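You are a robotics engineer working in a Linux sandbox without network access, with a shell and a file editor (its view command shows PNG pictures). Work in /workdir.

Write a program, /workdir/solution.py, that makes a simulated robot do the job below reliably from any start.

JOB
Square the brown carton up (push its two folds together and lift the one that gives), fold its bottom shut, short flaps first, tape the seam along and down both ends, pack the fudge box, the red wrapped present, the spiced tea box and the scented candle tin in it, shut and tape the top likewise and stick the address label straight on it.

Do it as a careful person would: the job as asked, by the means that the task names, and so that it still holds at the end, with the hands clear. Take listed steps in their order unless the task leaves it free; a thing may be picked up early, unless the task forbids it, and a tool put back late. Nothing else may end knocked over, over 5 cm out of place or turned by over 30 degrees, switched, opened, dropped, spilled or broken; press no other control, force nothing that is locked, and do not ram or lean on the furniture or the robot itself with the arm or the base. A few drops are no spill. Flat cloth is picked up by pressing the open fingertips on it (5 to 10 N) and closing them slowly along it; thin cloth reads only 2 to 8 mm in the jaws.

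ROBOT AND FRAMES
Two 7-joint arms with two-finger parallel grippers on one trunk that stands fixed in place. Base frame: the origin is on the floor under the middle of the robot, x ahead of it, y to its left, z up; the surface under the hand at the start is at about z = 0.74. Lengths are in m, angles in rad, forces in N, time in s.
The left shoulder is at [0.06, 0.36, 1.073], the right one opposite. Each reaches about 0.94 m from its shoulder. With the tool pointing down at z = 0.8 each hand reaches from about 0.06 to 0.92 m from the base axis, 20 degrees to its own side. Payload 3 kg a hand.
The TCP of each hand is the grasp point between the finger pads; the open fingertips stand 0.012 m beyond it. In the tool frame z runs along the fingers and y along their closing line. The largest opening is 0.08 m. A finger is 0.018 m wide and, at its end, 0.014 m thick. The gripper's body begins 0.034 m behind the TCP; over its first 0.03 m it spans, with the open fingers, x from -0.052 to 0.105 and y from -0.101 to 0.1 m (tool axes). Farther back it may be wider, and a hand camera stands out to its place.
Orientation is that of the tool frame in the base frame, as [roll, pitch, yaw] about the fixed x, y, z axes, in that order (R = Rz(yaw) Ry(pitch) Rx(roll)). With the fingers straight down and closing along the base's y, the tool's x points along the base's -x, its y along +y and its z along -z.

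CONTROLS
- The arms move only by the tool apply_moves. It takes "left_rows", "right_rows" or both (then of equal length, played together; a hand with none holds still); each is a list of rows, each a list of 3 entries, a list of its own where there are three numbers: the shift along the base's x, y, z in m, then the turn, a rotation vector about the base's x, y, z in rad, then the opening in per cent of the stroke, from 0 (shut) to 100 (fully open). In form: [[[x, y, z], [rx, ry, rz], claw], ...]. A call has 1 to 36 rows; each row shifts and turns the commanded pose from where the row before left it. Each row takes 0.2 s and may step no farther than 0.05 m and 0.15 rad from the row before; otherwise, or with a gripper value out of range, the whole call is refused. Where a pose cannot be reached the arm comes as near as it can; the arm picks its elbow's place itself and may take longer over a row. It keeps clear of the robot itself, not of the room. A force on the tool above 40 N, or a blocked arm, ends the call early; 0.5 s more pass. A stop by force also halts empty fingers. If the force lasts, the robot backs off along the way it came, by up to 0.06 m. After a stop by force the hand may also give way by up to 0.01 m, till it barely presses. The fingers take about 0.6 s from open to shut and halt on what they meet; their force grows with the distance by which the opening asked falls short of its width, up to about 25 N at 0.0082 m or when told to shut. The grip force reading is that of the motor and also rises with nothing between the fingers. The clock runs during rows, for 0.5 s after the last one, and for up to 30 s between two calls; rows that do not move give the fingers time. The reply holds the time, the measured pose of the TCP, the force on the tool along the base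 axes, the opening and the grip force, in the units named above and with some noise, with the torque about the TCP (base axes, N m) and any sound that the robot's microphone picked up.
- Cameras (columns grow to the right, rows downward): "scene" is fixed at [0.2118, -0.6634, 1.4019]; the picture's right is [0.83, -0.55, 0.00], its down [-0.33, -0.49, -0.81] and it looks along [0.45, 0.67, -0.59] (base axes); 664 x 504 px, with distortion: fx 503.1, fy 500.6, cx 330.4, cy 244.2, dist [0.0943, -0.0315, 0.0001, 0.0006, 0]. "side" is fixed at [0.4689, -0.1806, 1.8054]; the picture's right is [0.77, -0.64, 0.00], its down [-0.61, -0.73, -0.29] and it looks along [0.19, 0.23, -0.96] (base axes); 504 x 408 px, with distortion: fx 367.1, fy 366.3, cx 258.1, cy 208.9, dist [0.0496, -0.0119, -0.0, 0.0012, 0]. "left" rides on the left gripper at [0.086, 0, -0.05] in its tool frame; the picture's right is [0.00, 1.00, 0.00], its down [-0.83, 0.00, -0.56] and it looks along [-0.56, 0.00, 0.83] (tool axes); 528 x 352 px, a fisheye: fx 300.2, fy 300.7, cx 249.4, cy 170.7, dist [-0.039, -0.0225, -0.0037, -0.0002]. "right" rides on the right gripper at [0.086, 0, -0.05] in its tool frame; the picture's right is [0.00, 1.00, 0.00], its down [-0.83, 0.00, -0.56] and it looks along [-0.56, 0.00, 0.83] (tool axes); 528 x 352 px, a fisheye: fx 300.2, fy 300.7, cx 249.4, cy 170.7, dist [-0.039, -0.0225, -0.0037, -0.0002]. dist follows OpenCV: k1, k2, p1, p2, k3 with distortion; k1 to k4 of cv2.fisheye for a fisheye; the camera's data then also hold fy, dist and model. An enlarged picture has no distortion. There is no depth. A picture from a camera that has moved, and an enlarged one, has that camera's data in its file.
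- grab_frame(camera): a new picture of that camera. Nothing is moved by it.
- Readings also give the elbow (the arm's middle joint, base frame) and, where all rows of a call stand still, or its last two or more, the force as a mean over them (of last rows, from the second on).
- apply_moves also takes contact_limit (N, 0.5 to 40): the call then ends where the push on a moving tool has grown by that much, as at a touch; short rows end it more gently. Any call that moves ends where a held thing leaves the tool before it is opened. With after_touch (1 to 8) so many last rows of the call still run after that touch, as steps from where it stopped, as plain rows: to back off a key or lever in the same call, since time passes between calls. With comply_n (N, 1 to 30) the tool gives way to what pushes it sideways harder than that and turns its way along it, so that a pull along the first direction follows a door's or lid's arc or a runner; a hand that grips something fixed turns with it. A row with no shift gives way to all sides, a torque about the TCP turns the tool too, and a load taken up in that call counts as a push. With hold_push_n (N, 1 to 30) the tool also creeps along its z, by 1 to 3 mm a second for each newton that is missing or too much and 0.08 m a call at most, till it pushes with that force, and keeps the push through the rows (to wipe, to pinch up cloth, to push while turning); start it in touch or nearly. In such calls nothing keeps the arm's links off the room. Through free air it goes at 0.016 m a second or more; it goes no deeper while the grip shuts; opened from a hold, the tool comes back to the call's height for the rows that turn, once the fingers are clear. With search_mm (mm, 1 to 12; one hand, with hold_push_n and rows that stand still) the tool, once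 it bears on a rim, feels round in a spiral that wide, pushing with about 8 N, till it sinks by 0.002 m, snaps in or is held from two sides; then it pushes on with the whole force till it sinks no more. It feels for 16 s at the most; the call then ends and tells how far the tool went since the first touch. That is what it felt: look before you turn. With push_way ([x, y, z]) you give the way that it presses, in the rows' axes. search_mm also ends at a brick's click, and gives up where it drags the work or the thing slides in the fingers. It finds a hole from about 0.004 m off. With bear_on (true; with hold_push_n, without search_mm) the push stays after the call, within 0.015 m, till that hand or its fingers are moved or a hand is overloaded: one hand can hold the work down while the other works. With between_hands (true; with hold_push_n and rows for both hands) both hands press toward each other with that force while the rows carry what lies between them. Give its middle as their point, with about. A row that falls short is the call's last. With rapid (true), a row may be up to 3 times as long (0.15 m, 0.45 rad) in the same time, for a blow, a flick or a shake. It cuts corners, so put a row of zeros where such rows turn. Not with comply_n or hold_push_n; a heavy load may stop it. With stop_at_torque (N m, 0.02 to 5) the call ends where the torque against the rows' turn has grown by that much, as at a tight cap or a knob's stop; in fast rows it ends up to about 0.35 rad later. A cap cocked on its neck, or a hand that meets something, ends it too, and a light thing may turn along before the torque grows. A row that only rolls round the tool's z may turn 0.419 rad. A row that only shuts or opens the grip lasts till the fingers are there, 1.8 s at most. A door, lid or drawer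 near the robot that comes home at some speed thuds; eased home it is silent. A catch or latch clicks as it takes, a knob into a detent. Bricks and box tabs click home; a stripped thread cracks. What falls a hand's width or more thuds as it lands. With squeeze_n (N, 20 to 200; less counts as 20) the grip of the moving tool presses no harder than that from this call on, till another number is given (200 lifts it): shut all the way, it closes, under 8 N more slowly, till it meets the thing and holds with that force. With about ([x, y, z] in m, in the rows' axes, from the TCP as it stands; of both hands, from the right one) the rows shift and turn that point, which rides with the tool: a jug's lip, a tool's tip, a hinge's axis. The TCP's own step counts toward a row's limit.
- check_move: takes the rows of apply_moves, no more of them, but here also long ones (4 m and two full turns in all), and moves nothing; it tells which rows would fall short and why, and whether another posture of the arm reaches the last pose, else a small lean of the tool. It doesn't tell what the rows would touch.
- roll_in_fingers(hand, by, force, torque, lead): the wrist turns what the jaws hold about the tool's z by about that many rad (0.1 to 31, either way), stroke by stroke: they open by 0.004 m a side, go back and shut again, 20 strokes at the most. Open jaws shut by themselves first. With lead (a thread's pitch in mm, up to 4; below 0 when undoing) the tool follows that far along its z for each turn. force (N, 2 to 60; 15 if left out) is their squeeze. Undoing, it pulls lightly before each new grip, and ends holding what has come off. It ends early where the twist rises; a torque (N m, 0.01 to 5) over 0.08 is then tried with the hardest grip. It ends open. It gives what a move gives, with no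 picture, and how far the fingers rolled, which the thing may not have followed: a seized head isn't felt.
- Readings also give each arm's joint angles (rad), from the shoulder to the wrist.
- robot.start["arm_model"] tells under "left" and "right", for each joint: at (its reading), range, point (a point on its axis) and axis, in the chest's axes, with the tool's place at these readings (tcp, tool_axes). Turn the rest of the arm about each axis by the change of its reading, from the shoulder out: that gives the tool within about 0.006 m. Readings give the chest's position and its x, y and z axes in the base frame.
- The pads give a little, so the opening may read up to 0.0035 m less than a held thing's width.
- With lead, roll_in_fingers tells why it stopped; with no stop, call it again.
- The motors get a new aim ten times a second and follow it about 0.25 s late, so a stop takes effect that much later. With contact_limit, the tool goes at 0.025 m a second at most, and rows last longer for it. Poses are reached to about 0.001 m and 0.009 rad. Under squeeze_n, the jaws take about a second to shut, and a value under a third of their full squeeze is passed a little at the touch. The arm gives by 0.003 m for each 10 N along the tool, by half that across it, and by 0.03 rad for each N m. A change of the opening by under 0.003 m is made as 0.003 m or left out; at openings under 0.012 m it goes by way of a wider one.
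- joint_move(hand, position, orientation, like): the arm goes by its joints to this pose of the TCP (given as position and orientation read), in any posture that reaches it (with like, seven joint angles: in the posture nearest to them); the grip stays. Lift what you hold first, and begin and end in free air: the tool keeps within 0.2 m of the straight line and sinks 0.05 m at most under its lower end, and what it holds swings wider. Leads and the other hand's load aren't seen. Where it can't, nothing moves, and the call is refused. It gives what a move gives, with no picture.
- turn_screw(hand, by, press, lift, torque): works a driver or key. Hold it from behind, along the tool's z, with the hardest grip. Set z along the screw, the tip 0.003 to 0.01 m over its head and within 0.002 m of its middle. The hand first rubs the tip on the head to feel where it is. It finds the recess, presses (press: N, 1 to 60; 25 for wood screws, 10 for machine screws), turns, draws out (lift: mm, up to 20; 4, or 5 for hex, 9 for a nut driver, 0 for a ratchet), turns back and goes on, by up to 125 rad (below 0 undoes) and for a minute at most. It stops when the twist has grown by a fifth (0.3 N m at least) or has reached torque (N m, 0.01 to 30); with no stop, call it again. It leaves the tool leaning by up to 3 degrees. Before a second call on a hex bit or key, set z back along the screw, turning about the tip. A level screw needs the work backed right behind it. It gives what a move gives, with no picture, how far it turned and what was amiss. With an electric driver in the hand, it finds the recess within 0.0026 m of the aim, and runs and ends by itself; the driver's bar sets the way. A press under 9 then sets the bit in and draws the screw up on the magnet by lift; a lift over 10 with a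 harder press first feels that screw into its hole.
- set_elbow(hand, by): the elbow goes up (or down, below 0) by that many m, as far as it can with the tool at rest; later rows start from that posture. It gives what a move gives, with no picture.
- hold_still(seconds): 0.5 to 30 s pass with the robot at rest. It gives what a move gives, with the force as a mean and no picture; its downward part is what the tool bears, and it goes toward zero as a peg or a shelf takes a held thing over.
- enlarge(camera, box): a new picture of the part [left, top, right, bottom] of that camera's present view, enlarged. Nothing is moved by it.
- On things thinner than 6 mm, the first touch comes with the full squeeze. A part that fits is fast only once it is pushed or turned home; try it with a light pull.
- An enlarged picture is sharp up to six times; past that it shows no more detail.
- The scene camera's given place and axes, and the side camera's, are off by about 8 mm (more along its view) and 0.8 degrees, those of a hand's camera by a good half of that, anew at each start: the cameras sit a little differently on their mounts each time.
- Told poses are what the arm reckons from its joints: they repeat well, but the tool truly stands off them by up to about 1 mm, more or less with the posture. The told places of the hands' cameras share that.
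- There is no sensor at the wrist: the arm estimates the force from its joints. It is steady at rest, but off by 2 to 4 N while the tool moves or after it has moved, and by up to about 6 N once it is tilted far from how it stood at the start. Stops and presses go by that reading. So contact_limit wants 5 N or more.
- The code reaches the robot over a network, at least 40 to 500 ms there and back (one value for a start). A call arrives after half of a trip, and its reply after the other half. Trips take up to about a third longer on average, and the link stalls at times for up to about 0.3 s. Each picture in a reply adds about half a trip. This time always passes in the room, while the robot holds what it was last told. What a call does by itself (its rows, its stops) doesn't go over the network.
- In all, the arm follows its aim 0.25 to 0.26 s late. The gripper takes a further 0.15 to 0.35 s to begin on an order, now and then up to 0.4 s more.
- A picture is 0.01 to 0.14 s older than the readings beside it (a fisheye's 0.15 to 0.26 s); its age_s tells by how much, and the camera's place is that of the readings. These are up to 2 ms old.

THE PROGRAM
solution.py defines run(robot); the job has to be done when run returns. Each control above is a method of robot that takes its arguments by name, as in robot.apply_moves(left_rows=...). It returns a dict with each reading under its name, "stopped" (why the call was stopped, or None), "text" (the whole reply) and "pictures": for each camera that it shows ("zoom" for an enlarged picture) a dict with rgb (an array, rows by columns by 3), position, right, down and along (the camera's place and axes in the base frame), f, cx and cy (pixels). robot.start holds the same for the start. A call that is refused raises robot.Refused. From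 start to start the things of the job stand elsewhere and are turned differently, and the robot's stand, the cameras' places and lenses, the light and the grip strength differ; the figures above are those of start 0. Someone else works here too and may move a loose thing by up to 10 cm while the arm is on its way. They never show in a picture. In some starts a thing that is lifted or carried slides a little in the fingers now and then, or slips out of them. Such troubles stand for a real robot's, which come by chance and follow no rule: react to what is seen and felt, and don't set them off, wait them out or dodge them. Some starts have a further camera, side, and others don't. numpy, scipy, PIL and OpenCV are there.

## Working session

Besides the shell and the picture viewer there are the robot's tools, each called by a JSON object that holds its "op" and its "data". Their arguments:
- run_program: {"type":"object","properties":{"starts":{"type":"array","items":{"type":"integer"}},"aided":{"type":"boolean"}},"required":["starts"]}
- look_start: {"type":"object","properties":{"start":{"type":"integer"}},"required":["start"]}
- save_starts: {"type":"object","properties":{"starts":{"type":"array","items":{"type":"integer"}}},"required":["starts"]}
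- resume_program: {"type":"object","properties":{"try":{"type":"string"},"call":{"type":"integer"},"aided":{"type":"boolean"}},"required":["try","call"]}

Start 0 reads:
time: 0.0
left_position: [0.4783, 0.3206, 1.0223]
left_orientation: [3.141, 0.0, -3.141]
left_force: [0.0, 0.0, 0.0]
left_torque: [0.0, 0.0, 0.0]
left_opening: 0.08
left_grip_force: 0.0
left_joint angles: [0.002, -0.325, 0.091, 2.552, 0.037, 0.913, 0.066]
left_elbow: [0.0369, 0.353, 1.3991]
right_position: [0.5245, -0.1963, 1.0104]
right_orientation: [-3.142, 0.0, -3.14]
right_force: [0.0, 0.0, 0.0]
right_torque: [0.0, 0.0, 0.0]
right_opening: 0.08
right_grip_force: 0.1
right_joint angles: [0.246, -0.089, 0.091, 2.34, 0.01, 0.89, 0.33]
right_elbow: [0.11, -0.3399, 1.3949]
chest position: [-0.0, -0.0, 1.0728]
chest axes: [[1.0, 0.0004, 0.0], [-0.0004, 1.0, 0.0], [0.0, 0.0, 1.0]]
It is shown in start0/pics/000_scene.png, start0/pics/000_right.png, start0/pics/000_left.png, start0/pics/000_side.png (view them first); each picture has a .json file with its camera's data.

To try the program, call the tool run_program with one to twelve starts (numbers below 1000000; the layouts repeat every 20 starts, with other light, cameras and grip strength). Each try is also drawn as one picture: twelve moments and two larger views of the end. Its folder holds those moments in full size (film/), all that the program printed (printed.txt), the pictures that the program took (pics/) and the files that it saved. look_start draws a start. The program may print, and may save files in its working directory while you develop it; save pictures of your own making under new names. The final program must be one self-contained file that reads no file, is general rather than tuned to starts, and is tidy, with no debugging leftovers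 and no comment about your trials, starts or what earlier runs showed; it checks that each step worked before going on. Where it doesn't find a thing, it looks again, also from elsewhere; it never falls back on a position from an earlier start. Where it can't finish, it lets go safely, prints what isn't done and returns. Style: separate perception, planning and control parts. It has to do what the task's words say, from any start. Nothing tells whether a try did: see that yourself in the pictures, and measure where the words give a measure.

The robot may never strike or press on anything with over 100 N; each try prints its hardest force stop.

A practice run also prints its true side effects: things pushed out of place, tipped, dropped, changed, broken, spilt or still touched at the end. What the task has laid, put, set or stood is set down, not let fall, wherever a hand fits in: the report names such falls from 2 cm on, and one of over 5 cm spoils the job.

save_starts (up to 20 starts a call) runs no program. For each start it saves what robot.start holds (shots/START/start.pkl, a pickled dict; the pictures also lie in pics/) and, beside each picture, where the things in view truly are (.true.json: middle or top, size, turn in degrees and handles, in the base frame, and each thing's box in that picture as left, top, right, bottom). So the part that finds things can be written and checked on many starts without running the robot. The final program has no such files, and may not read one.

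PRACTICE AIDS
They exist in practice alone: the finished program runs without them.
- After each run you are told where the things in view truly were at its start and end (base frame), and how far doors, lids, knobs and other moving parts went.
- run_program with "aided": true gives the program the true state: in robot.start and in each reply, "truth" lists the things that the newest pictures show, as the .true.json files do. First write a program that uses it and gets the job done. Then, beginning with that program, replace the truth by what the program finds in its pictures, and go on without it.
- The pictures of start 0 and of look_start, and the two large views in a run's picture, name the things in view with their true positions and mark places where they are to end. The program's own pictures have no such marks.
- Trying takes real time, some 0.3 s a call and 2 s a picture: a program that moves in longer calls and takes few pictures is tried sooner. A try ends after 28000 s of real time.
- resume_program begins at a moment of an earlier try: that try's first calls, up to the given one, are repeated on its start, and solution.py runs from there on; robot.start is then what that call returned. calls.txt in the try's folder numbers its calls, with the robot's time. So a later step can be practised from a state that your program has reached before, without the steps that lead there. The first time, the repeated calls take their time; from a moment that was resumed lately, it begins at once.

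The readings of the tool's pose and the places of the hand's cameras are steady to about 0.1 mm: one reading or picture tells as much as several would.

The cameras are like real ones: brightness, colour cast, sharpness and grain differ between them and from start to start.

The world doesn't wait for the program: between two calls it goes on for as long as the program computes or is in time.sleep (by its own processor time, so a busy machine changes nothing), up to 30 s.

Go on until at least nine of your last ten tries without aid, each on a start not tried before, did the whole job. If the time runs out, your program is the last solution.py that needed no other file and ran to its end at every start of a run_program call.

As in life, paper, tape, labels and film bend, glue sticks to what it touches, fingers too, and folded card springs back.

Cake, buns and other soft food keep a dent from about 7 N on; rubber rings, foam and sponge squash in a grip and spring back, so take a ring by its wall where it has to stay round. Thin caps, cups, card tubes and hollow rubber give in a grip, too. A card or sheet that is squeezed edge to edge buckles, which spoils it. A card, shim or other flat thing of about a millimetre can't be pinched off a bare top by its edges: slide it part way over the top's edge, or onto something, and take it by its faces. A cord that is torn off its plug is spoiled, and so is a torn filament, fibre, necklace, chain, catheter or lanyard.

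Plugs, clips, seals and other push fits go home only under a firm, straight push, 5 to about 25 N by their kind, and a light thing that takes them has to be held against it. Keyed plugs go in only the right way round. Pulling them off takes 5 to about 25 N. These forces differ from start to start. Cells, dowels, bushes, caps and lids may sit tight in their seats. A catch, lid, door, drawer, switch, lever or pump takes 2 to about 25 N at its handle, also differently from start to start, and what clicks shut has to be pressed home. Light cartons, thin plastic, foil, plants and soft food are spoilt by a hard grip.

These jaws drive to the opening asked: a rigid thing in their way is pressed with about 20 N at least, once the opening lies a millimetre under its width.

```bash
cd /workdir; ls -laR . | head -50; nproc; free -g; python3 --version; pip list 2>/dev/null | head -50
```

```text
.:
total 16
drwxr-xr-x  4 agent agent 4096 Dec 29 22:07 .
drwxr-xr-x 22 root  root  4096 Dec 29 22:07 ..
drwxr-xr-x  2 agent agent 4096 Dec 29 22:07 pics
drwxr-xr-x  3 agent agent 4096 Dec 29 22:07 start0

./pics:
total 8
drwxr-xr-x 2 agent agent 4096 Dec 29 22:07 .
drwxr-xr-x 4 agent agent 4096 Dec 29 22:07 ..

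./start0:
total 12
drwxr-xr-x 3 agent agent 4096 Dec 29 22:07 .
drwxr-xr-x 4 agent agent 4096 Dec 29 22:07 ..
drwxr-xr-x 2 agent agent 4096 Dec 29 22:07 pics

./start0/pics:
total 1380
drwxr-xr-x 2 agent agent   4096 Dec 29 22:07 .
drwxr-xr-x 3 agent agent   4096 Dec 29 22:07 ..
-rw-r--r-- 1 agent agent    271 Jan  1  1970 000_left.json
-rw-r--r-- 1 agent agent 273309 Jan  1  1970 000_left.png
-rw-r--r-- 1 agent agent    274 Jan  1  1970 000_right.json
-rw-r--r-- 1 agent agent 299104 Jan  1  1970 000_right.png
-rw-r--r-- 1 agent agent    277 Jan  1  1970 000_scene.json
-rw-r--r-- 1 agent agent 481692 Jan  1  1970 000_scene.png
-rw-r--r-- 1 agent agent    275 Jan  1  1970 000_side.json
-rw-r--r-- 1 agent agent 325462 Jan  1  1970 000_side.png
2
               total        used        free      shared  buff/cache   available
Mem:               3           0           3           0           0           3
Swap:              0           0           0
Python 3.13.15
```

View /workdir/start0/pics/000_scene.png

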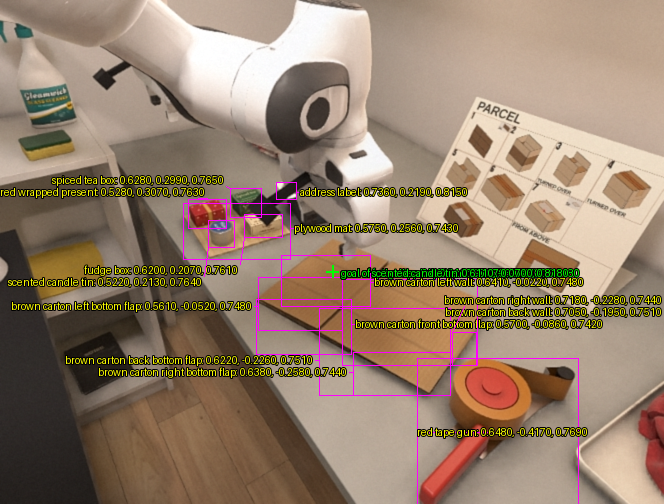

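View /workdir/start0/pics/000_side.png

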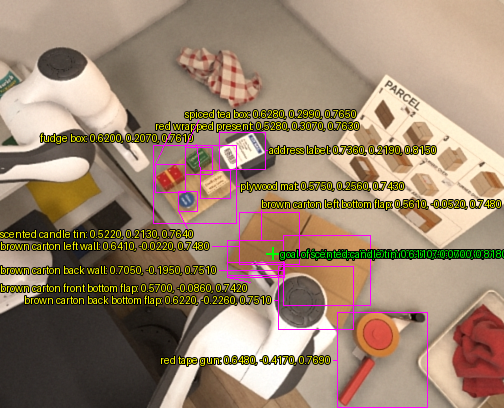

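View /workdir/start0/pics/000_left.png

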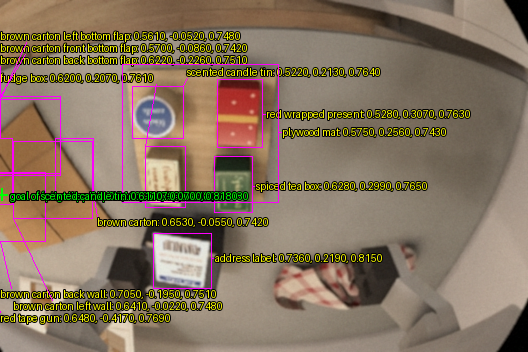

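View /workdir/start0/pics/000_right.png

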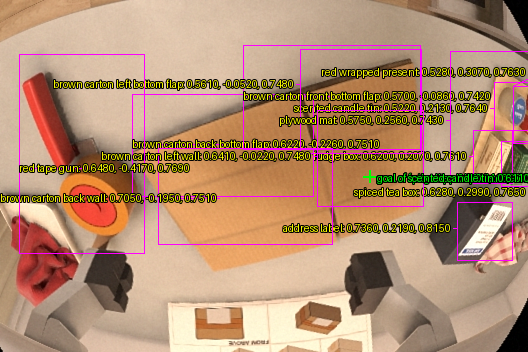

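{"op": "save_starts", "data": {"starts": [0,1,2,3,4,5,6,7,8,9,10,11,12,13,14,15,16,17,18,19]}}

```text
shots/0: start.pkl, pics/000_scene.true.json, pics/000_right.true.json, pics/000_left.true.json, pics/000_side.true.json
shots/1: start.pkl, pics/000_scene.true.json, pics/000_right.true.json, pics/000_left.true.json, pics/000_side.true.json
shots/2: start.pkl, pics/000_scene.true.json, pics/000_right.true.json, pics/000_left.true.json, pics/000_side.true.json
shots/3: start.pkl, pics/000_scene.true.json, pics/000_right.true.json, pics/000_left.true.json, pics/000_side.true.json
shots/4: start.pkl, pics/000_scene.true.json, pics/000_right.true.json, pics/000_left.true.json, pics/000_side.true.json
shots/5: start.pkl, pics/000_scene.true.json, pics/000_right.true.json, pics/000_left.true.json, pics/000_side.true.json
shots/6: start.pkl, pics/000_scene.true.json, pics/000_right.true.json, pics/000_left.true.json, pics/000_side.true.json
shots/7: start.pkl, pics/000_scene.true.json, pics/000_right.true.json, pics/000_left.true.json, pics/000_side.true.json
shots/8: start.pkl, pics/000_scene.true.json, pics/000_right.true.json, pics/000_left.true.json, pics/000_side.true.json
shots/9: start.pkl, pics/000_scene.true.json, pics/000_right.true.json, pics/000_left.true.json, pics/000_side.true.json
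shots/10: start.pkl, pics/000_scene.true.json, pics/000_right.true.json, pics/000_left.true.json, pics/000_side.true.json
shots/11: start.pkl, pics/000_scene.true.json, pics/000_right.true.json, pics/000_left.true.json, pics/000_side.true.json
shots/12: start.pkl, pics/000_scene.true.json, pics/000_right.true.json, pics/000_left.true.json, pics/000_side.true.json
shots/13: start.pkl, pics/000_scene.true.json, pics/000_right.true.json, pics/000_left.true.json, pics/000_side.true.json
shots/14: start.pkl, pics/000_scene.true.json, pics/000_right.true.json, pics/000_left.true.json, pics/000_side.true.json
shots/15: start.pkl, pics/000_scene.true.json, pics/000_right.true.json, pics/000_left.true.json, pics/000_side.true.json
shots/16: start.pkl, pics/000_scene.true.json, pics/000_right.true.json, pics/000_left.true.json, pics/000_side.true.json
shots/17: start.pkl, pics/000_scene.true.json, pics/000_right.true.json, pics/000_left.true.json, pics/000_side.true.json
shots/18: start.pkl, pics/000_scene.true.json, pics/000_right.true.json, pics/000_left.true.json, pics/000_side.true.json
shots/19: start.pkl, pics/000_scene.true.json, pics/000_right.true.json, pics/000_left.true.json, pics/000_side.true.json
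```

```bash
cd /workdir; ls shots/0 shots/0/pics; cat shots/0/pics/000_scene.true.json; echo; python3 -c "
import pickle
d=pickle.load(open('shots/0/start.pkl','rb'))
for k,v in d.items():
    if k=='pictures':
        for c,p in v.items(): print(c,{a:(b if a!='rgb' else b.shape) for a,b in p.items()})
    else: print(k,v)
"
```

```text
shots/0:
pics
start.pkl

shots/0/pics:
000_left.json
000_left.png
000_left.true.json
000_right.json
000_right.png
000_right.true.json
000_scene.json
000_scene.png
000_scene.true.json
000_side.json
000_side.png
000_side.true.json
{"time_s": 0.0, "things": [{"name": "brown carton", "centre": [0.653, -0.055, 0.742], "size": [0.22, 0.101, 0.004], "yaw": -70.0, "tilt": 0, "foot_top_z": [0.74, 0.743]}, {"name": "fudge box", "centre": [0.62, 0.207, 0.761], "size": [0.075, 0.044, 0.03], "yaw": -6.0, "tilt": 0, "foot_top_z": [0.746, 0.776], "box": [244, 214, 282, 237]}, {"name": "brown carton inside", "top": [0.611, -0.07, 0.818], "size": [0.208, 0.138], "yaw": -70.0}, {"name": "red wrapped present", "centre": [0.528, 0.307, 0.763], "size": [0.07, 0.046, 0.034], "yaw": -4.0, "tilt": 0, "foot_top_z": [0.746, 0.78], "box": [188, 199, 226, 228]}, {"name": "spiced tea box", "centre": [0.628, 0.299, 0.765], "size": [0.066, 0.046, 0.038], "yaw": -1.0, "tilt": 0, "foot_top_z": [0.746, 0.784], "box": [230, 188, 261, 217]}, {"name": "scented candle tin", "centre": [0.522, 0.213, 0.764], "size": [0.052, 0.052, 0.037], "yaw": -94.0, "tilt": 0, "foot_top_z": [0.746, 0.783], "box": [208, 220, 234, 247]}, {"name": "address label", "centre": [0.736, 0.219, 0.815], "size": [0.076, 0.114, 0.0], "yaw": -101.0, "tilt": 0, "foot_top_z": [0.814, 0.816], "box": [276, 182, 296, 199]}, {"name": "brown carton back bottom flap", "centre": [0.622, -0.226, 0.751], "handles":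 [[0.607, -0.27, 0.751]], "moves": "turns", "axis": [0.35, -0.94, 0.0], "pivot": [0.658, -0.213, 0.751], "now": 0.0, "shut_open": [90.0, 0.0], "box": [319, 308, 450, 395]}, {"name": "brown carton front bottom flap", "centre": [0.57, -0.086, 0.742], "handles": [[0.529, -0.063, 0.742]], "moves": "turns", "axis": [-0.35, 0.94, 0.0], "pivot": [0.605, -0.073, 0.742], "now": 0.0, "shut_open": [90.0, 0.0], "box": [256, 299, 351, 354]}, {"name": "brown carton right bottom flap", "centre": [0.638, -0.258, 0.744], "handles": [[0.602, -0.246, 0.744]], "moves": "turns", "axis": [-0.35, 0.94, -0.03], "pivot": [0.674, -0.245, 0.744], "now": -0.0, "shut_open": [90.0, 0.0], "box": [353, 352, 450, 395]}, {"name": "brown carton left bottom flap", "centre": [0.561, -0.052, 0.748], "handles": [[0.541, -0.085, 0.749]], "moves": "turns", "axis": [0.35, -0.94, 0.03], "pivot": [0.597, -0.038, 0.748], "now": 0.0, "shut_open": [90.0, 0.0], "box": [258, 277, 342, 330]}, {"name": "plywood mat", "centre": [0.575, 0.256, 0.743], "size": [0.18, 0.19, 0.006], "yaw": -94.0, "tilt": 0, "foot_top_z": [0.74, 0.746], "box": [183, 203, 290, 259]}, {"name": "brown carton back wall", "centre": [0.705, -0.195, 0.751], "moves": "turns", "axis": [-0.94, -0.35, 0.0], "pivot": [0.744, -0.298, 0.749], "now": 178.0, "shut_open": [90.0, 0.0], "box": [342, 279, 477, 365]}, {"name": "brown carton right wall", "centre": [0.718, -0.228, 0.744], "moves": "turns", "axis": [-0.94, -0.35, 0.0], "pivot": [0.691, -0.158, 0.743], "now": 2.0, "shut_open": [90.0, 0.0], "box": [452, 332, 476, 365]}, {"name": "brown carton left wall", "centre": [0.641, -0.022, 0.748], "moves": "turns", "axis": [-0.94, -0.35, 0.0], "pivot": [0.667, -0.092, 0.749], "now": 2.0, "shut_open": [90.0, 0.0], "box": [281, 255, 370, 306]}, {"name": "red tape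 gun", "centre": [0.648, -0.417, 0.769], "size": [0.307, 0.125, 0.058], "yaw": 10.0, "tilt": 0, "foot_top_z": [0.74, 0.798], "handles": [[0.559, -0.451, 0.769]], "box": [417, 358, 578, 511]}]}
stopped None
text time: 0.0
left_position: [0.4783, 0.3206, 1.0223]
left_orientation: [3.141, 0.0, -3.141]
left_force: [0.0, 0.0, 0.0]
left_torque: [0.0, 0.0, 0.0]
left_opening: 0.08
left_grip_force: 0.0
left_joint angles: [0.002, -0.325, 0.091, 2.552, 0.037, 0.913, 0.066]
left_elbow: [0.0369, 0.353, 1.3991]
right_position: [0.5245, -0.1963, 1.0104]
right_orientation: [-3.142, 0.0, -3.14]
right_force: [0.0, 0.0, 0.0]
right_torque: [0.0, 0.0, 0.0]
right_opening: 0.08
right_grip_force: 0.1
right_joint angles: [0.246, -0.089, 0.091, 2.34, 0.01, 0.89, 0.33]
right_elbow: [0.11, -0.3399, 1.3949]
chest position: [-0.0, -0.0, 1.0728]
chest axes: [[1.0, 0.0004, 0.0], [-0.0004, 1.0, 0.0], [0.0, 0.0, 1.0]]
time 0.0
left_position [0.4783, 0.3206, 1.0223]
left_orientation [3.141, 0.0, -3.141]
left_force [0.0, 0.0, 0.0]
left_torque [0.0, 0.0, 0.0]
left_opening 0.08
left_grip_force 0.0
left_joint angles [0.002, -0.325, 0.091, 2.552, 0.037, 0.913, 0.066]
left_elbow [0.0369, 0.353, 1.3991]
right_position [0.5245, -0.1963, 1.0104]
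right_orientation [-3.142, 0.0, -3.14]
right_force [0.0, 0.0, 0.0]
right_torque [0.0, 0.0, 0.0]
right_opening 0.08
right_grip_force 0.1
right_joint angles [0.246, -0.089, 0.091, 2.34, 0.01, 0.89, 0.33]
right_elbow [0.11, -0.3399, 1.3949]
chest position [-0.0, -0.0, 1.0728]
chest axes [[1.0, 0.0004, 0.0], [-0.0004, 1.0, 0.0], [0.0, 0.0, 1.0]]
scene {'position': array([ 0.2118, -0.6634,  1.4019]), 'right': array([ 0.8326, -0.5539,  0.    ]), 'down': array([-0.3259, -0.4899, -0.8086]), 'along': array([ 0.4478,  0.6732, -0.5884]), 'f': 503.1, 'cx': 330.4, 'cy': 244.2, 'fy': 500.6, 'dist': array([ 0.0943, -0.0315,  0.0001,  0.0006,  0.    ]), 'model': 'radial', 'age_s': 0.106, 'rgb': (504, 664, 3)}
right {'position': array([ 0.4383, -0.1959,  1.0615]), 'right': array([-1.7e-03,  1.0e+00,  6.0e-04]), 'down': array([0.8267, 0.0011, 0.5626]), 'along': array([ 0.5626,  0.0015, -0.8267]), 'f': 300.2, 'cx': 249.4, 'cy': 170.7, 'fy': 300.7, 'dist': array([-0.039 , -0.0225, -0.0037, -0.0002]), 'model': 'fisheye', 'age_s': 0.197, 'rgb': (352, 528, 3)}
left {'position': array([0.3917, 0.3207, 1.0724]), 'right': array([-0.    ,  1.    ,  0.0014]), 'down': array([ 8.264e-01, -7.000e-04,  5.632e-01]), 'along': array([ 0.5632,  0.0011, -0.8264]), 'f': 300.2, 'cx': 249.4, 'cy': 170.7, 'fy': 300.7, 'dist': array([-0.039 , -0.0225, -0.0037, -0.0002]), 'model': 'fisheye', 'age_s': 0.205, 'rgb': (352, 528, 3)}
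side {'position': array([ 0.4689, -0.1806,  1.8054]), 'right': array([ 0.7663, -0.6425,  0.    ]), 'down': array([-0.6141, -0.7324, -0.2939]), 'along': array([ 0.1888,  0.2252, -0.9558]), 'f': 367.1, 'cx': 258.1, 'cy': 208.9, 'fy': 366.3, 'dist': array([ 0.0496, -0.0119, -0.    ,  0.0012,  0.    ]), 'model': 'radial', 'age_s': 0.126, 'rgb': (408, 504, 3)}
arm_model {'left': {'at': [0.00262, -0.32393, 0.09058, 2.55097, 0.03578, 0.91316, 0.06562], 'range': [[-2.86234, 2.86234], [-1.72788, 1.72788], [-2.86234, 2.86234], [0.10472, 3.03687], [-2.86234, 2.86234], [-0.57596, 3.12414], [-3.64774, 2.07694]], 'point': [[0.06, 0.36, 0.0], [0.06, 0.36, 0.0], [-0.0406, 0.3603, 0.2996], [0.0373, 0.3526, 0.3257], [0.3907, 0.3262, 0.1564], [0.3907, 0.3262, 0.1564], [0.4786, 0.3203, 0.0494]], 'axis': [[0.0, 0.0, -1.0], [0.0026, 1.0, 0.0], [0.3182, -0.0008, -0.948], [0.0883, 0.9957, 0.0288], [-0.79, 0.0524, 0.6109], [0.0665, 0.9978, 0.0004], [-0.0004, -0.0004, 1.0]], 'slides': [False, False, False, False, False, False, False], 'tcp': [0.4786, 0.3204, -0.0506], 'tool_axes': [[-1.0, 0.0008, -0.0004], [0.0008, 1.0, 0.0004], [0.0004, 0.0004, -1.0]]}, 'right': {'at': [0.24679, -0.08884, 0.09041, 2.34031, 0.0103, 0.89029, 0.32987], 'range': [[-2.86234, 2.86234], [-1.72788, 1.72788], [-2.86234, 2.86234], [0.10472, 3.03687], [-2.86234, 2.86234], [-0.57596, 3.12414], [-3.64774, 2.07694]], 'point': [[0.06, -0.36, 0.0], [0.06, -0.36, 0.0], [0.0328, -0.3669, 0.3148], [0.1103, -0.3396, 0.322], [0.4414, -0.2252, 0.1444], [0.4414, -0.2252, 0.1444], [0.5246, -0.1966, 0.0374]], 'axis': [[0.0, 0.0, 1.0], [-0.2443, 0.9697, 0.0], [-0.0861, -0.0217, 0.9961], [-0.3306, 0.9437, -0.008], [0.735, 0.2521, -0.6295], [-0.3245, 0.9459, -0.0001], [-0.0004, -0.0002, -1.0]], 'slides': [False, False, False, False, False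, False, False], 'tcp': [0.5246, -0.1967, -0.0626], 'tool_axes': [[-1.0, -0.0006, 0.0004], [-0.0006, 1.0, -0.0002], [-0.0004, -0.0002, -1.0]]}}
```

```bash
cd /workdir; mkdir -p tools view; cat > tools/mont.py <<'EOF'
import sys, cv2, numpy as np
def montage(paths, out, cols=2, scale=1.0, labels=True):
    ims=[cv2.imread(p) for p in paths]
    ims=[cv2.resize(i,None,fx=scale,fy=scale,interpolation=cv2.INTER_CUBIC if scale>1 else cv2.INTER_AREA) for i in ims]
    h=max(i.shape[0] for i in ims); w=max(i.shape[1] for i in ims)
    rows=(len(ims)+cols-1)//cols
    M=np.zeros((rows*h,cols*w,3),np.uint8)
    for k,i in enumerate(ims):
        i=i.copy()
        if labels:
            t='/'.join(paths[k].split('/')[-3:])[-34:]
            cv2.putText(i,t,(3,13),0,0.42,(0,0,0),3); cv2.putText(i,t,(3,13),0,0.42,(0,255,255),1)
        M[(k//cols)*h:(k//cols)*h+i.shape[0],(k%cols)*w:(k%cols)*w+i.shape[1]]=i
    cv2.imwrite(out,M)
if __name__=='__main__':
    montage(sys.argv[4:],sys.argv[1],int(sys.argv[2]),float(sys.argv[3]))
EOF
python3 tools/mont.py view/a.png 2 1.3 shots/0/pics/000_{scene,side,left,right}.png
python3 tools/mont.py view/b.png 4 0.7 shots/{0,1,2,3,4,5,6,7,8,9,10,11}/pics/000_scene.png
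python3 - <<'EOF'
import json,pickle
for s in range(20):
    T={}
    for c in ['scene','side','left','right']:
        try:
            for t in json.load(open(f'shots/{s}/pics/000_{c}.true.json'))['things']: T[t['name']]=t
        except FileNotFoundError: print('no',c)
    d=pickle.load(open(f'shots/{s}/start.pkl','rb'))
    print('==',s,d['left_position'],d['right_position'],d['chest position'],list(d['pictures']),d['pictures']['scene']['position'])
    for n,t in T.items():
        if 'size' in t: print('   ',n,t.get('centre',t.get('top')),t['size'],t['yaw'],t.get('handles',''))
EOF
```

```text
== 0 [0.4783, 0.3206, 1.0223] [0.5245, -0.1963, 1.0104] [-0.0, -0.0, 1.0728] ['scene', 'right', 'left', 'side'] [ 0.2118 -0.6634  1.4019]
    brown carton [0.653, -0.055, 0.742] [0.22, 0.101, 0.004] -70.0 
    fudge box [0.62, 0.207, 0.761] [0.075, 0.044, 0.03] -6.0 
    brown carton inside [0.611, -0.07, 0.818] [0.208, 0.138] -70.0 
    red wrapped present [0.528, 0.307, 0.763] [0.07, 0.046, 0.034] -4.0 
    spiced tea box [0.628, 0.299, 0.765] [0.066, 0.046, 0.038] -1.0 
    scented candle tin [0.522, 0.213, 0.764] [0.052, 0.052, 0.037] -94.0 
    address label [0.736, 0.219, 0.815] [0.076, 0.114, 0.0] -101.0 
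    plywood mat [0.575, 0.256, 0.743] [0.18, 0.19, 0.006] -94.0 
    red tape gun [0.648, -0.417, 0.769] [0.307, 0.125, 0.058] 10.0 [[0.559, -0.451, 0.769]]
== 1 [0.5373, 0.2792, 0.9822] [0.5386, -0.2113, 1.0755] [-0.0, 0.0001, 1.073] ['scene', 'right', 'left', 'side'] [0.6347 0.6125 1.6213]
    brown carton [0.631, -0.094, 0.742] [0.22, 0.101, 0.004] -76.0 
    fudge box [0.65, 0.204, 0.761] [0.075, 0.044, 0.03] 5.0 
    brown carton inside [0.588, -0.105, 0.818] [0.208, 0.138] -76.0 
    red wrapped present [0.54, 0.284, 0.763] [0.07, 0.046, 0.034] 7.0 
    spiced tea box [0.64, 0.295, 0.765] [0.066, 0.046, 0.038] 10.0 
    scented candle tin [0.552, 0.191, 0.764] [0.052, 0.052, 0.037] -83.0 
    address label [0.764, 0.203, 0.815] [0.076, 0.114, 0.0] -104.0 
    plywood mat [0.596, 0.243, 0.743] [0.18, 0.19, 0.006] -83.0 
    label feeder [0.789, 0.197, 0.777] [0.12, 0.118, 0.075] -104.0 
    red tape gun [0.649, -0.42, 0.769] [0.307, 0.125, 0.058] 10.0 [[0.56, -0.453, 0.769]]
== 2 [0.6011, 0.3055, 1.053] [0.618, -0.1182, 1.0377] [-0.0001, 0.0, 1.0731] ['scene', 'right', 'left', 'side'] [ 0.178  -0.6112  1.4521]
    brown carton [0.658, -0.061, 0.742] [0.22, 0.101, 0.004] -83.0 
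    fudge box [0.624, 0.208, 0.761] [0.075, 0.044, 0.03] -3.0 
    brown carton inside [0.614, -0.066, 0.818] [0.208, 0.138] -83.0 
    red wrapped present [0.529, 0.304, 0.763] [0.07, 0.046, 0.034] -1.0 
    spiced tea box [0.629, 0.3, 0.765] [0.066, 0.046, 0.038] 2.0 
    scented candle tin [0.527, 0.21, 0.764] [0.052, 0.052, 0.037] -91.0 
    address label [0.76, 0.195, 0.815] [0.076, 0.114, 0.0] -74.0 
    plywood mat [0.578, 0.255, 0.743] [0.18, 0.19, 0.006] -91.0 
== 3 [0.4987, 0.3247, 1.0214] [0.5456, -0.1323, 0.9812] [-0.0001, 0.0, 1.073] ['scene', 'right', 'left', 'side'] [ 0.7537 -0.8945  1.7809]
    brown carton [0.643, -0.07, 0.742] [0.22, 0.101, 0.004] -95.0 
    fudge box [0.635, 0.2, 0.761] [0.075, 0.044, 0.03] -9.0 
    brown carton inside [0.599, -0.067, 0.818] [0.208, 0.138] -95.0 
    red wrapped present [0.549, 0.305, 0.763] [0.07, 0.046, 0.034] -7.0 
    spiced tea box [0.648, 0.291, 0.765] [0.066, 0.046, 0.038] -4.0 
    scented candle tin [0.538, 0.212, 0.764] [0.052, 0.052, 0.037] -97.0 
    address label [0.77, 0.196, 0.815] [0.076, 0.114, 0.0] -85.0 
    plywood mat [0.593, 0.251, 0.743] [0.18, 0.19, 0.006] -97.0 
== 4 [0.4758, 0.2823, 1.0216] [0.5679, -0.1187, 1.0326] [-0.0002, -0.0, 1.0731] ['scene', 'right', 'left', 'side'] [ 0.2207 -0.6602  1.3528]
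    brown carton [0.634, -0.049, 0.742] [0.22, 0.101, 0.004] -101.0 
    fudge box [0.63, 0.202, 0.761] [0.075, 0.044, 0.03] -14.0 
    brown carton inside [0.59, -0.041, 0.818] [0.208, 0.138] -101.0 
    red wrapped present [0.553, 0.314, 0.763] [0.07, 0.046, 0.034] -12.0 
    spiced tea box [0.651, 0.292, 0.765] [0.066, 0.046, 0.038] -9.0 
    scented candle tin [0.534, 0.222, 0.764] [0.052, 0.052, 0.037] -102.0 
    address label [0.763, 0.218, 0.815] [0.076, 0.114, 0.0] -95.0 
    plywood mat [0.592, 0.257, 0.743] [0.18, 0.19, 0.006] -102.0 
== 5 [0.506, 0.3219, 1.0517] [0.6187, -0.1612, 1.0182] [0.0001, -0.0001, 1.0729] ['scene', 'right', 'left', 'side'] [ 0.4254 -0.9465  1.7489]
    brown carton [0.651, -0.068, 0.742] [0.22, 0.101, 0.004] -91.0 
    fudge box [0.633, 0.206, 0.761] [0.075, 0.044, 0.03] 1.0 
    brown carton inside [0.606, -0.067, 0.818] [0.208, 0.138] -91.0 
    red wrapped present [0.53, 0.295, 0.763] [0.07, 0.046, 0.034] 3.0 
    spiced tea box [0.63, 0.298, 0.765] [0.066, 0.046, 0.038] 6.0 
    scented candle tin [0.535, 0.201, 0.764] [0.052, 0.052, 0.037] -87.0 
    address label [0.74, 0.207, 0.815] [0.076, 0.114, 0.0] -93.0 
== 6 [0.5808, 0.3637, 1.0561] [0.5816, -0.1401, 1.0525] [0.0001, -0.0, 1.073] ['scene', 'right', 'left', 'side'] [ 0.3146 -0.6742  1.375 ]
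    brown carton [0.644, -0.047, 0.742] [0.22, 0.101, 0.004] -76.0 
    fudge box [0.637, 0.201, 0.761] [0.075, 0.044, 0.03] -9.0 
    brown carton inside [0.601, -0.058, 0.818] [0.208, 0.138] -76.0 
    red wrapped present [0.55, 0.305, 0.763] [0.07, 0.046, 0.034] -7.0 
    spiced tea box [0.649, 0.292, 0.765] [0.066, 0.046, 0.038] -4.0 
    scented candle tin [0.54, 0.212, 0.764] [0.052, 0.052, 0.037] -97.0 
    address label [0.765, 0.223, 0.815] [0.076, 0.114, 0.0] -107.0 
    plywood mat [0.594, 0.252, 0.743] [0.18, 0.19, 0.006] -97.0 
== 7 [0.5295, 0.3209, 1.0434] [0.498, -0.1477, 1.0482] [0.0002, 0.0001, 1.073] ['scene', 'right', 'left', 'side'] [ 0.4872 -0.5956  1.5977]
    brown carton [0.673, -0.057, 0.742] [0.22, 0.101, 0.004] -60.0 
    fudge box [0.624, 0.205, 0.761] [0.075, 0.044, 0.03] 0.0 
    brown carton inside [0.634, -0.079, 0.818] [0.208, 0.138] -60.0 
    red wrapped present [0.523, 0.296, 0.763] [0.07, 0.046, 0.034] 2.0 
    spiced tea box [0.623, 0.297, 0.765] [0.066, 0.046, 0.038] 5.0 
    scented candle tin [0.526, 0.202, 0.764] [0.052, 0.052, 0.037] -88.0 
    address label [0.752, 0.213, 0.815] [0.076, 0.114, 0.0] -69.0 
    plywood mat [0.575, 0.249, 0.743] [0.18, 0.19, 0.006] -88.0 
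    label feeder [0.776, 0.223, 0.777] [0.12, 0.118, 0.075] -69.0 
== 8 [0.4788, 0.2203, 1.0037] [0.5331, -0.1213, 0.9957] [0.0, 0.0001, 1.073] ['scene', 'right', 'left', 'side'] [ 0.5996 -0.7554  1.4277]
    brown carton [0.659, -0.052, 0.742] [0.22, 0.101, 0.004] -84.0 
    fudge box [0.627, 0.199, 0.761] [0.075, 0.044, 0.03] -2.0 
    brown carton inside [0.614, -0.056, 0.818] [0.208, 0.138] -84.0 
    red wrapped present [0.529, 0.293, 0.763] [0.07, 0.046, 0.034] 0.0 
    spiced tea box [0.629, 0.291, 0.765] [0.066, 0.046, 0.038] 3.0 
    scented candle tin [0.529, 0.199, 0.764] [0.052, 0.052, 0.037] -90.0 
    address label [0.772, 0.227, 0.815] [0.076, 0.114, 0.0] -72.0 
    plywood mat [0.579, 0.245, 0.743] [0.18, 0.19, 0.006] -90.0 
== 9 [0.4679, 0.2326, 1.003] [0.6469, -0.1905, 1.0163] [0.0, -0.0, 1.0728] ['scene', 'right', 'left', 'side'] [ 0.1973 -0.5958  1.4387]
    brown carton [0.624, -0.055, 0.742] [0.22, 0.101, 0.004] -90.0 
    fudge box [0.627, 0.199, 0.761] [0.075, 0.044, 0.03] -2.0 
    brown carton inside [0.579, -0.055, 0.818] [0.208, 0.138] -90.0 
    red wrapped present [0.529, 0.293, 0.763] [0.07, 0.046, 0.034] 0.0 
    spiced tea box [0.629, 0.291, 0.765] [0.066, 0.046, 0.038] 3.0 
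    scented candle tin [0.529, 0.199, 0.764] [0.052, 0.052, 0.037] -90.0 
    address label [0.753, 0.21, 0.815] [0.076, 0.114, 0.0] -90.0 
    plywood mat [0.579, 0.245, 0.743] [0.18, 0.19, 0.006] -90.0 
== 10 [0.4887, 0.2672, 1.0431] [0.6565, -0.242, 1.0131] [-0.0, -0.0001, 1.0729] ['scene', 'right', 'left', 'side'] [ 0.0745 -1.2519  1.8636]
    brown carton [0.649, -0.072, 0.742] [0.22, 0.101, 0.004] -71.0 
    fudge box [0.621, 0.203, 0.761] [0.075, 0.044, 0.03] -4.0 
    brown carton inside [0.607, -0.086, 0.818] [0.208, 0.138] -71.0 
    red wrapped present [0.525, 0.3, 0.763] [0.07, 0.046, 0.034] -2.0 
    spiced tea box [0.625, 0.295, 0.765] [0.066, 0.046, 0.038] 1.0 
    scented candle tin [0.523, 0.206, 0.764] [0.052, 0.052, 0.037] -92.0 
    address label [0.766, 0.232, 0.815] [0.076, 0.114, 0.0] -88.0 
    red tape gun [0.65, -0.412, 0.769] [0.307, 0.125, 0.058] 6.0 [[0.559, -0.439, 0.769]]
    plywood mat [0.574, 0.25, 0.743] [0.18, 0.19, 0.006] -92.0 
== 11 [0.5223, 0.3526, 1.0837] [0.5937, -0.224, 0.9801] [0.0002, -0.0001, 1.073] ['scene', 'right', 'left', 'side'] [ 0.1936 -0.6566  1.379 ]
    brown carton [0.631, -0.078, 0.742] [0.22, 0.101, 0.004] -97.0 
    fudge box [0.629, 0.206, 0.761] [0.075, 0.044, 0.03] -6.0 
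    brown carton inside [0.587, -0.072, 0.818] [0.208, 0.138] -97.0 
    red wrapped present [0.537, 0.306, 0.763] [0.07, 0.046, 0.034] -4.0 
    spiced tea box [0.637, 0.297, 0.765] [0.066, 0.046, 0.038] -1.0 
    scented candle tin [0.531, 0.212, 0.764] [0.052, 0.052, 0.037] -94.0 
    address label [0.758, 0.224, 0.815] [0.076, 0.114, 0.0] -108.0 
    red tape gun [0.653, -0.416, 0.769] [0.307, 0.125, 0.058] 8.0 [[0.563, -0.447, 0.769]]
== 12 [0.6184, 0.3064, 1.0725] [0.5046, -0.1463, 1.0636] [-0.0002, -0.0, 1.0731] ['scene', 'right', 'left', 'side'] [ 0.6106 -0.5368  1.653 ]
    brown carton [0.66, -0.053, 0.742] [0.22, 0.101, 0.004] -82.0 
    fudge box [0.635, 0.21, 0.761] [0.075, 0.044, 0.03] 5.0 
    brown carton inside [0.616, -0.059, 0.818] [0.208, 0.138] -82.0 
    red wrapped present [0.527, 0.292, 0.763] [0.07, 0.046, 0.034] 7.0 
    spiced tea box [0.626, 0.301, 0.765] [0.066, 0.046, 0.038] 10.0 
    scented candle tin [0.537, 0.198, 0.764] [0.052, 0.052, 0.037] -83.0 
    address label [0.774, 0.197, 0.815] [0.076, 0.114, 0.0] -74.0 
    plywood mat [0.582, 0.25, 0.743] [0.18, 0.19, 0.006] -83.0 
    label feeder [0.799, 0.204, 0.777] [0.12, 0.118, 0.075] -74.0 
== 13 [0.4709, 0.2618, 0.9914] [0.6583, -0.1637, 0.983] [-0.0, -0.0, 1.0731] ['scene', 'right', 'left', 'side'] [0.4697 0.6695 1.5   ]
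    brown carton [0.658, -0.059, 0.742] [0.22, 0.101, 0.004] -64.0 
    fudge box [0.627, 0.199, 0.761] [0.075, 0.044, 0.03] -2.0 
    brown carton inside [0.618, -0.079, 0.818] [0.208, 0.138] -64.0 
    red wrapped present [0.529, 0.293, 0.763] [0.07, 0.046, 0.034] 0.0 
    spiced tea box [0.629, 0.291, 0.765] [0.066, 0.046, 0.038] 3.0 
    scented candle tin [0.529, 0.199, 0.764] [0.052, 0.052, 0.037] -90.0 
    address label [0.742, 0.214, 0.815] [0.076, 0.114, 0.0] -82.0 
    plywood mat [0.579, 0.245, 0.743] [0.18, 0.19, 0.006] -90.0 
== 14 [0.6155, 0.3017, 0.9828] [0.5684, -0.1928, 1.0453] [0.0001, -0.0001, 1.0731] ['scene', 'right', 'left', 'side'] [ 0.2422 -0.6169  1.5287]
    brown carton [0.623, -0.09, 0.742] [0.22, 0.101, 0.004] -118.0 
    fudge box [0.642, 0.207, 0.761] [0.075, 0.044, 0.03] 5.0 
    brown carton inside [0.583, -0.069, 0.818] [0.208, 0.138] -118.0 
    red wrapped present [0.533, 0.288, 0.763] [0.07, 0.046, 0.034] 7.0 
    spiced tea box [0.632, 0.298, 0.765] [0.066, 0.046, 0.038] 10.0 
    scented candle tin [0.544, 0.195, 0.764] [0.052, 0.052, 0.037] -83.0 
    address label [0.753, 0.185, 0.815] [0.076, 0.114, 0.0] -80.0 
    plywood mat [0.588, 0.246, 0.743] [0.18, 0.19, 0.006] -83.0 
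    label feeder [0.778, 0.19, 0.777] [0.12, 0.118, 0.075] -80.0 
== 15 [0.5784, 0.3671, 1.009] [0.6402, -0.1271, 0.983] [0.0001, 0.0, 1.073] ['scene', 'right', 'left', 'side'] [ 0.3602 -0.6949  1.4434]
    brown carton [0.668, -0.062, 0.742] [0.22, 0.101, 0.004] -78.0 
    fudge box [0.628, 0.2, 0.761] [0.075, 0.044, 0.03] -5.0 
    brown carton inside [0.625, -0.072, 0.818] [0.208, 0.138] -78.0 
    red wrapped present [0.535, 0.3, 0.763] [0.07, 0.046, 0.034] -3.0 
    spiced tea box [0.635, 0.292, 0.765] [0.066, 0.046, 0.038] 0.0 
    scented candle tin [0.53, 0.206, 0.764] [0.052, 0.052, 0.037] -93.0 
    address label [0.748, 0.225, 0.815] [0.076, 0.114, 0.0] -92.0 
== 16 [0.4766, 0.2371, 1.0855] [0.526, -0.1752, 1.0092] [0.0001, 0.0, 1.0731] ['scene', 'right', 'left', 'side'] [ 0.6695 -0.59    1.6264]
    brown carton [0.62, -0.083, 0.742] [0.22, 0.101, 0.004] -79.0 
    fudge box [0.645, 0.207, 0.761] [0.075, 0.044, 0.03] -8.0 
    brown carton inside [0.576, -0.092, 0.818] [0.208, 0.138] -79.0 
    red wrapped present [0.557, 0.31, 0.763] [0.07, 0.046, 0.034] -6.0 
    spiced tea box [0.656, 0.298, 0.765] [0.066, 0.046, 0.038] -3.0 
    scented candle tin [0.547, 0.217, 0.764] [0.052, 0.052, 0.037] -96.0 
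    address label [0.773, 0.224, 0.815] [0.076, 0.114, 0.0] -79.0 
== 17 [0.4721, 0.3432, 1.025] [0.5309, -0.1712, 1.0114] [0.0, -0.0, 1.0731] ['scene', 'right', 'left', 'side'] [0.7074 0.7019 1.584 ]
    brown carton [0.635, -0.058, 0.742] [0.22, 0.101, 0.004] -113.0 
    fudge box [0.627, 0.199, 0.761] [0.075, 0.044, 0.03] -2.0 
    brown carton inside [0.594, -0.041, 0.818] [0.208, 0.138] -113.0 
    red wrapped present [0.529, 0.293, 0.763] [0.07, 0.046, 0.034] 0.0 
    spiced tea box [0.629, 0.291, 0.765] [0.066, 0.046, 0.038] 3.0 
    scented candle tin [0.529, 0.199, 0.764] [0.052, 0.052, 0.037] -90.0 
    address label [0.754, 0.205, 0.815] [0.076, 0.114, 0.0] -86.0 
    plywood mat [0.579, 0.245, 0.743] [0.18, 0.19, 0.006] -90.0 
== 18 [0.5706, 0.3588, 1.0397] [0.6477, -0.1777, 0.9765] [0.0, 0.0001, 1.073] ['scene', 'right', 'left', 'side'] [ 0.0787 -0.9516  1.5073]
    brown carton [0.616, -0.059, 0.742] [0.22, 0.101, 0.004] -63.0 
    fudge box [0.64, 0.199, 0.761] [0.075, 0.044, 0.03] 4.0 
    brown carton inside [0.576, -0.079, 0.818] [0.208, 0.138] -63.0 
    red wrapped present [0.533, 0.283, 0.763] [0.07, 0.046, 0.034] 6.0 
    spiced tea box [0.633, 0.291, 0.765] [0.066, 0.046, 0.038] 9.0 
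    scented candle tin [0.543, 0.189, 0.764] [0.052, 0.052, 0.037] -84.0 
    address label [0.778, 0.179, 0.815] [0.076, 0.114, 0.0] -64.0 
== 19 [0.5485, 0.3467, 0.9903] [0.5116, -0.1941, 1.0113] [-0.0001, 0.0001, 1.0729] ['scene', 'right', 'left', 'side'] [ 0.6304 -1.0483  1.6513]
    brown carton [0.664, -0.072, 0.742] [0.22, 0.101, 0.004] -104.0 
    fudge box [0.627, 0.199, 0.761] [0.075, 0.044, 0.03] -2.0 
    brown carton inside [0.62, -0.061, 0.818] [0.208, 0.138] -104.0 
    red wrapped present [0.529, 0.293, 0.763] [0.07, 0.046, 0.034] 0.0 
    spiced tea box [0.629, 0.291, 0.765] [0.066, 0.046, 0.038] 3.0 
    scented candle tin [0.529, 0.199, 0.764] [0.052, 0.052, 0.037] -90.0 
    address label [0.733, 0.211, 0.815] [0.076, 0.114, 0.0] -89.0 
    plywood mat [0.579, 0.245, 0.743] [0.18, 0.19, 0.006] -90.0 
    label feeder [0.759, 0.212, 0.777] [0.12, 0.118, 0.075] -89.0 
```

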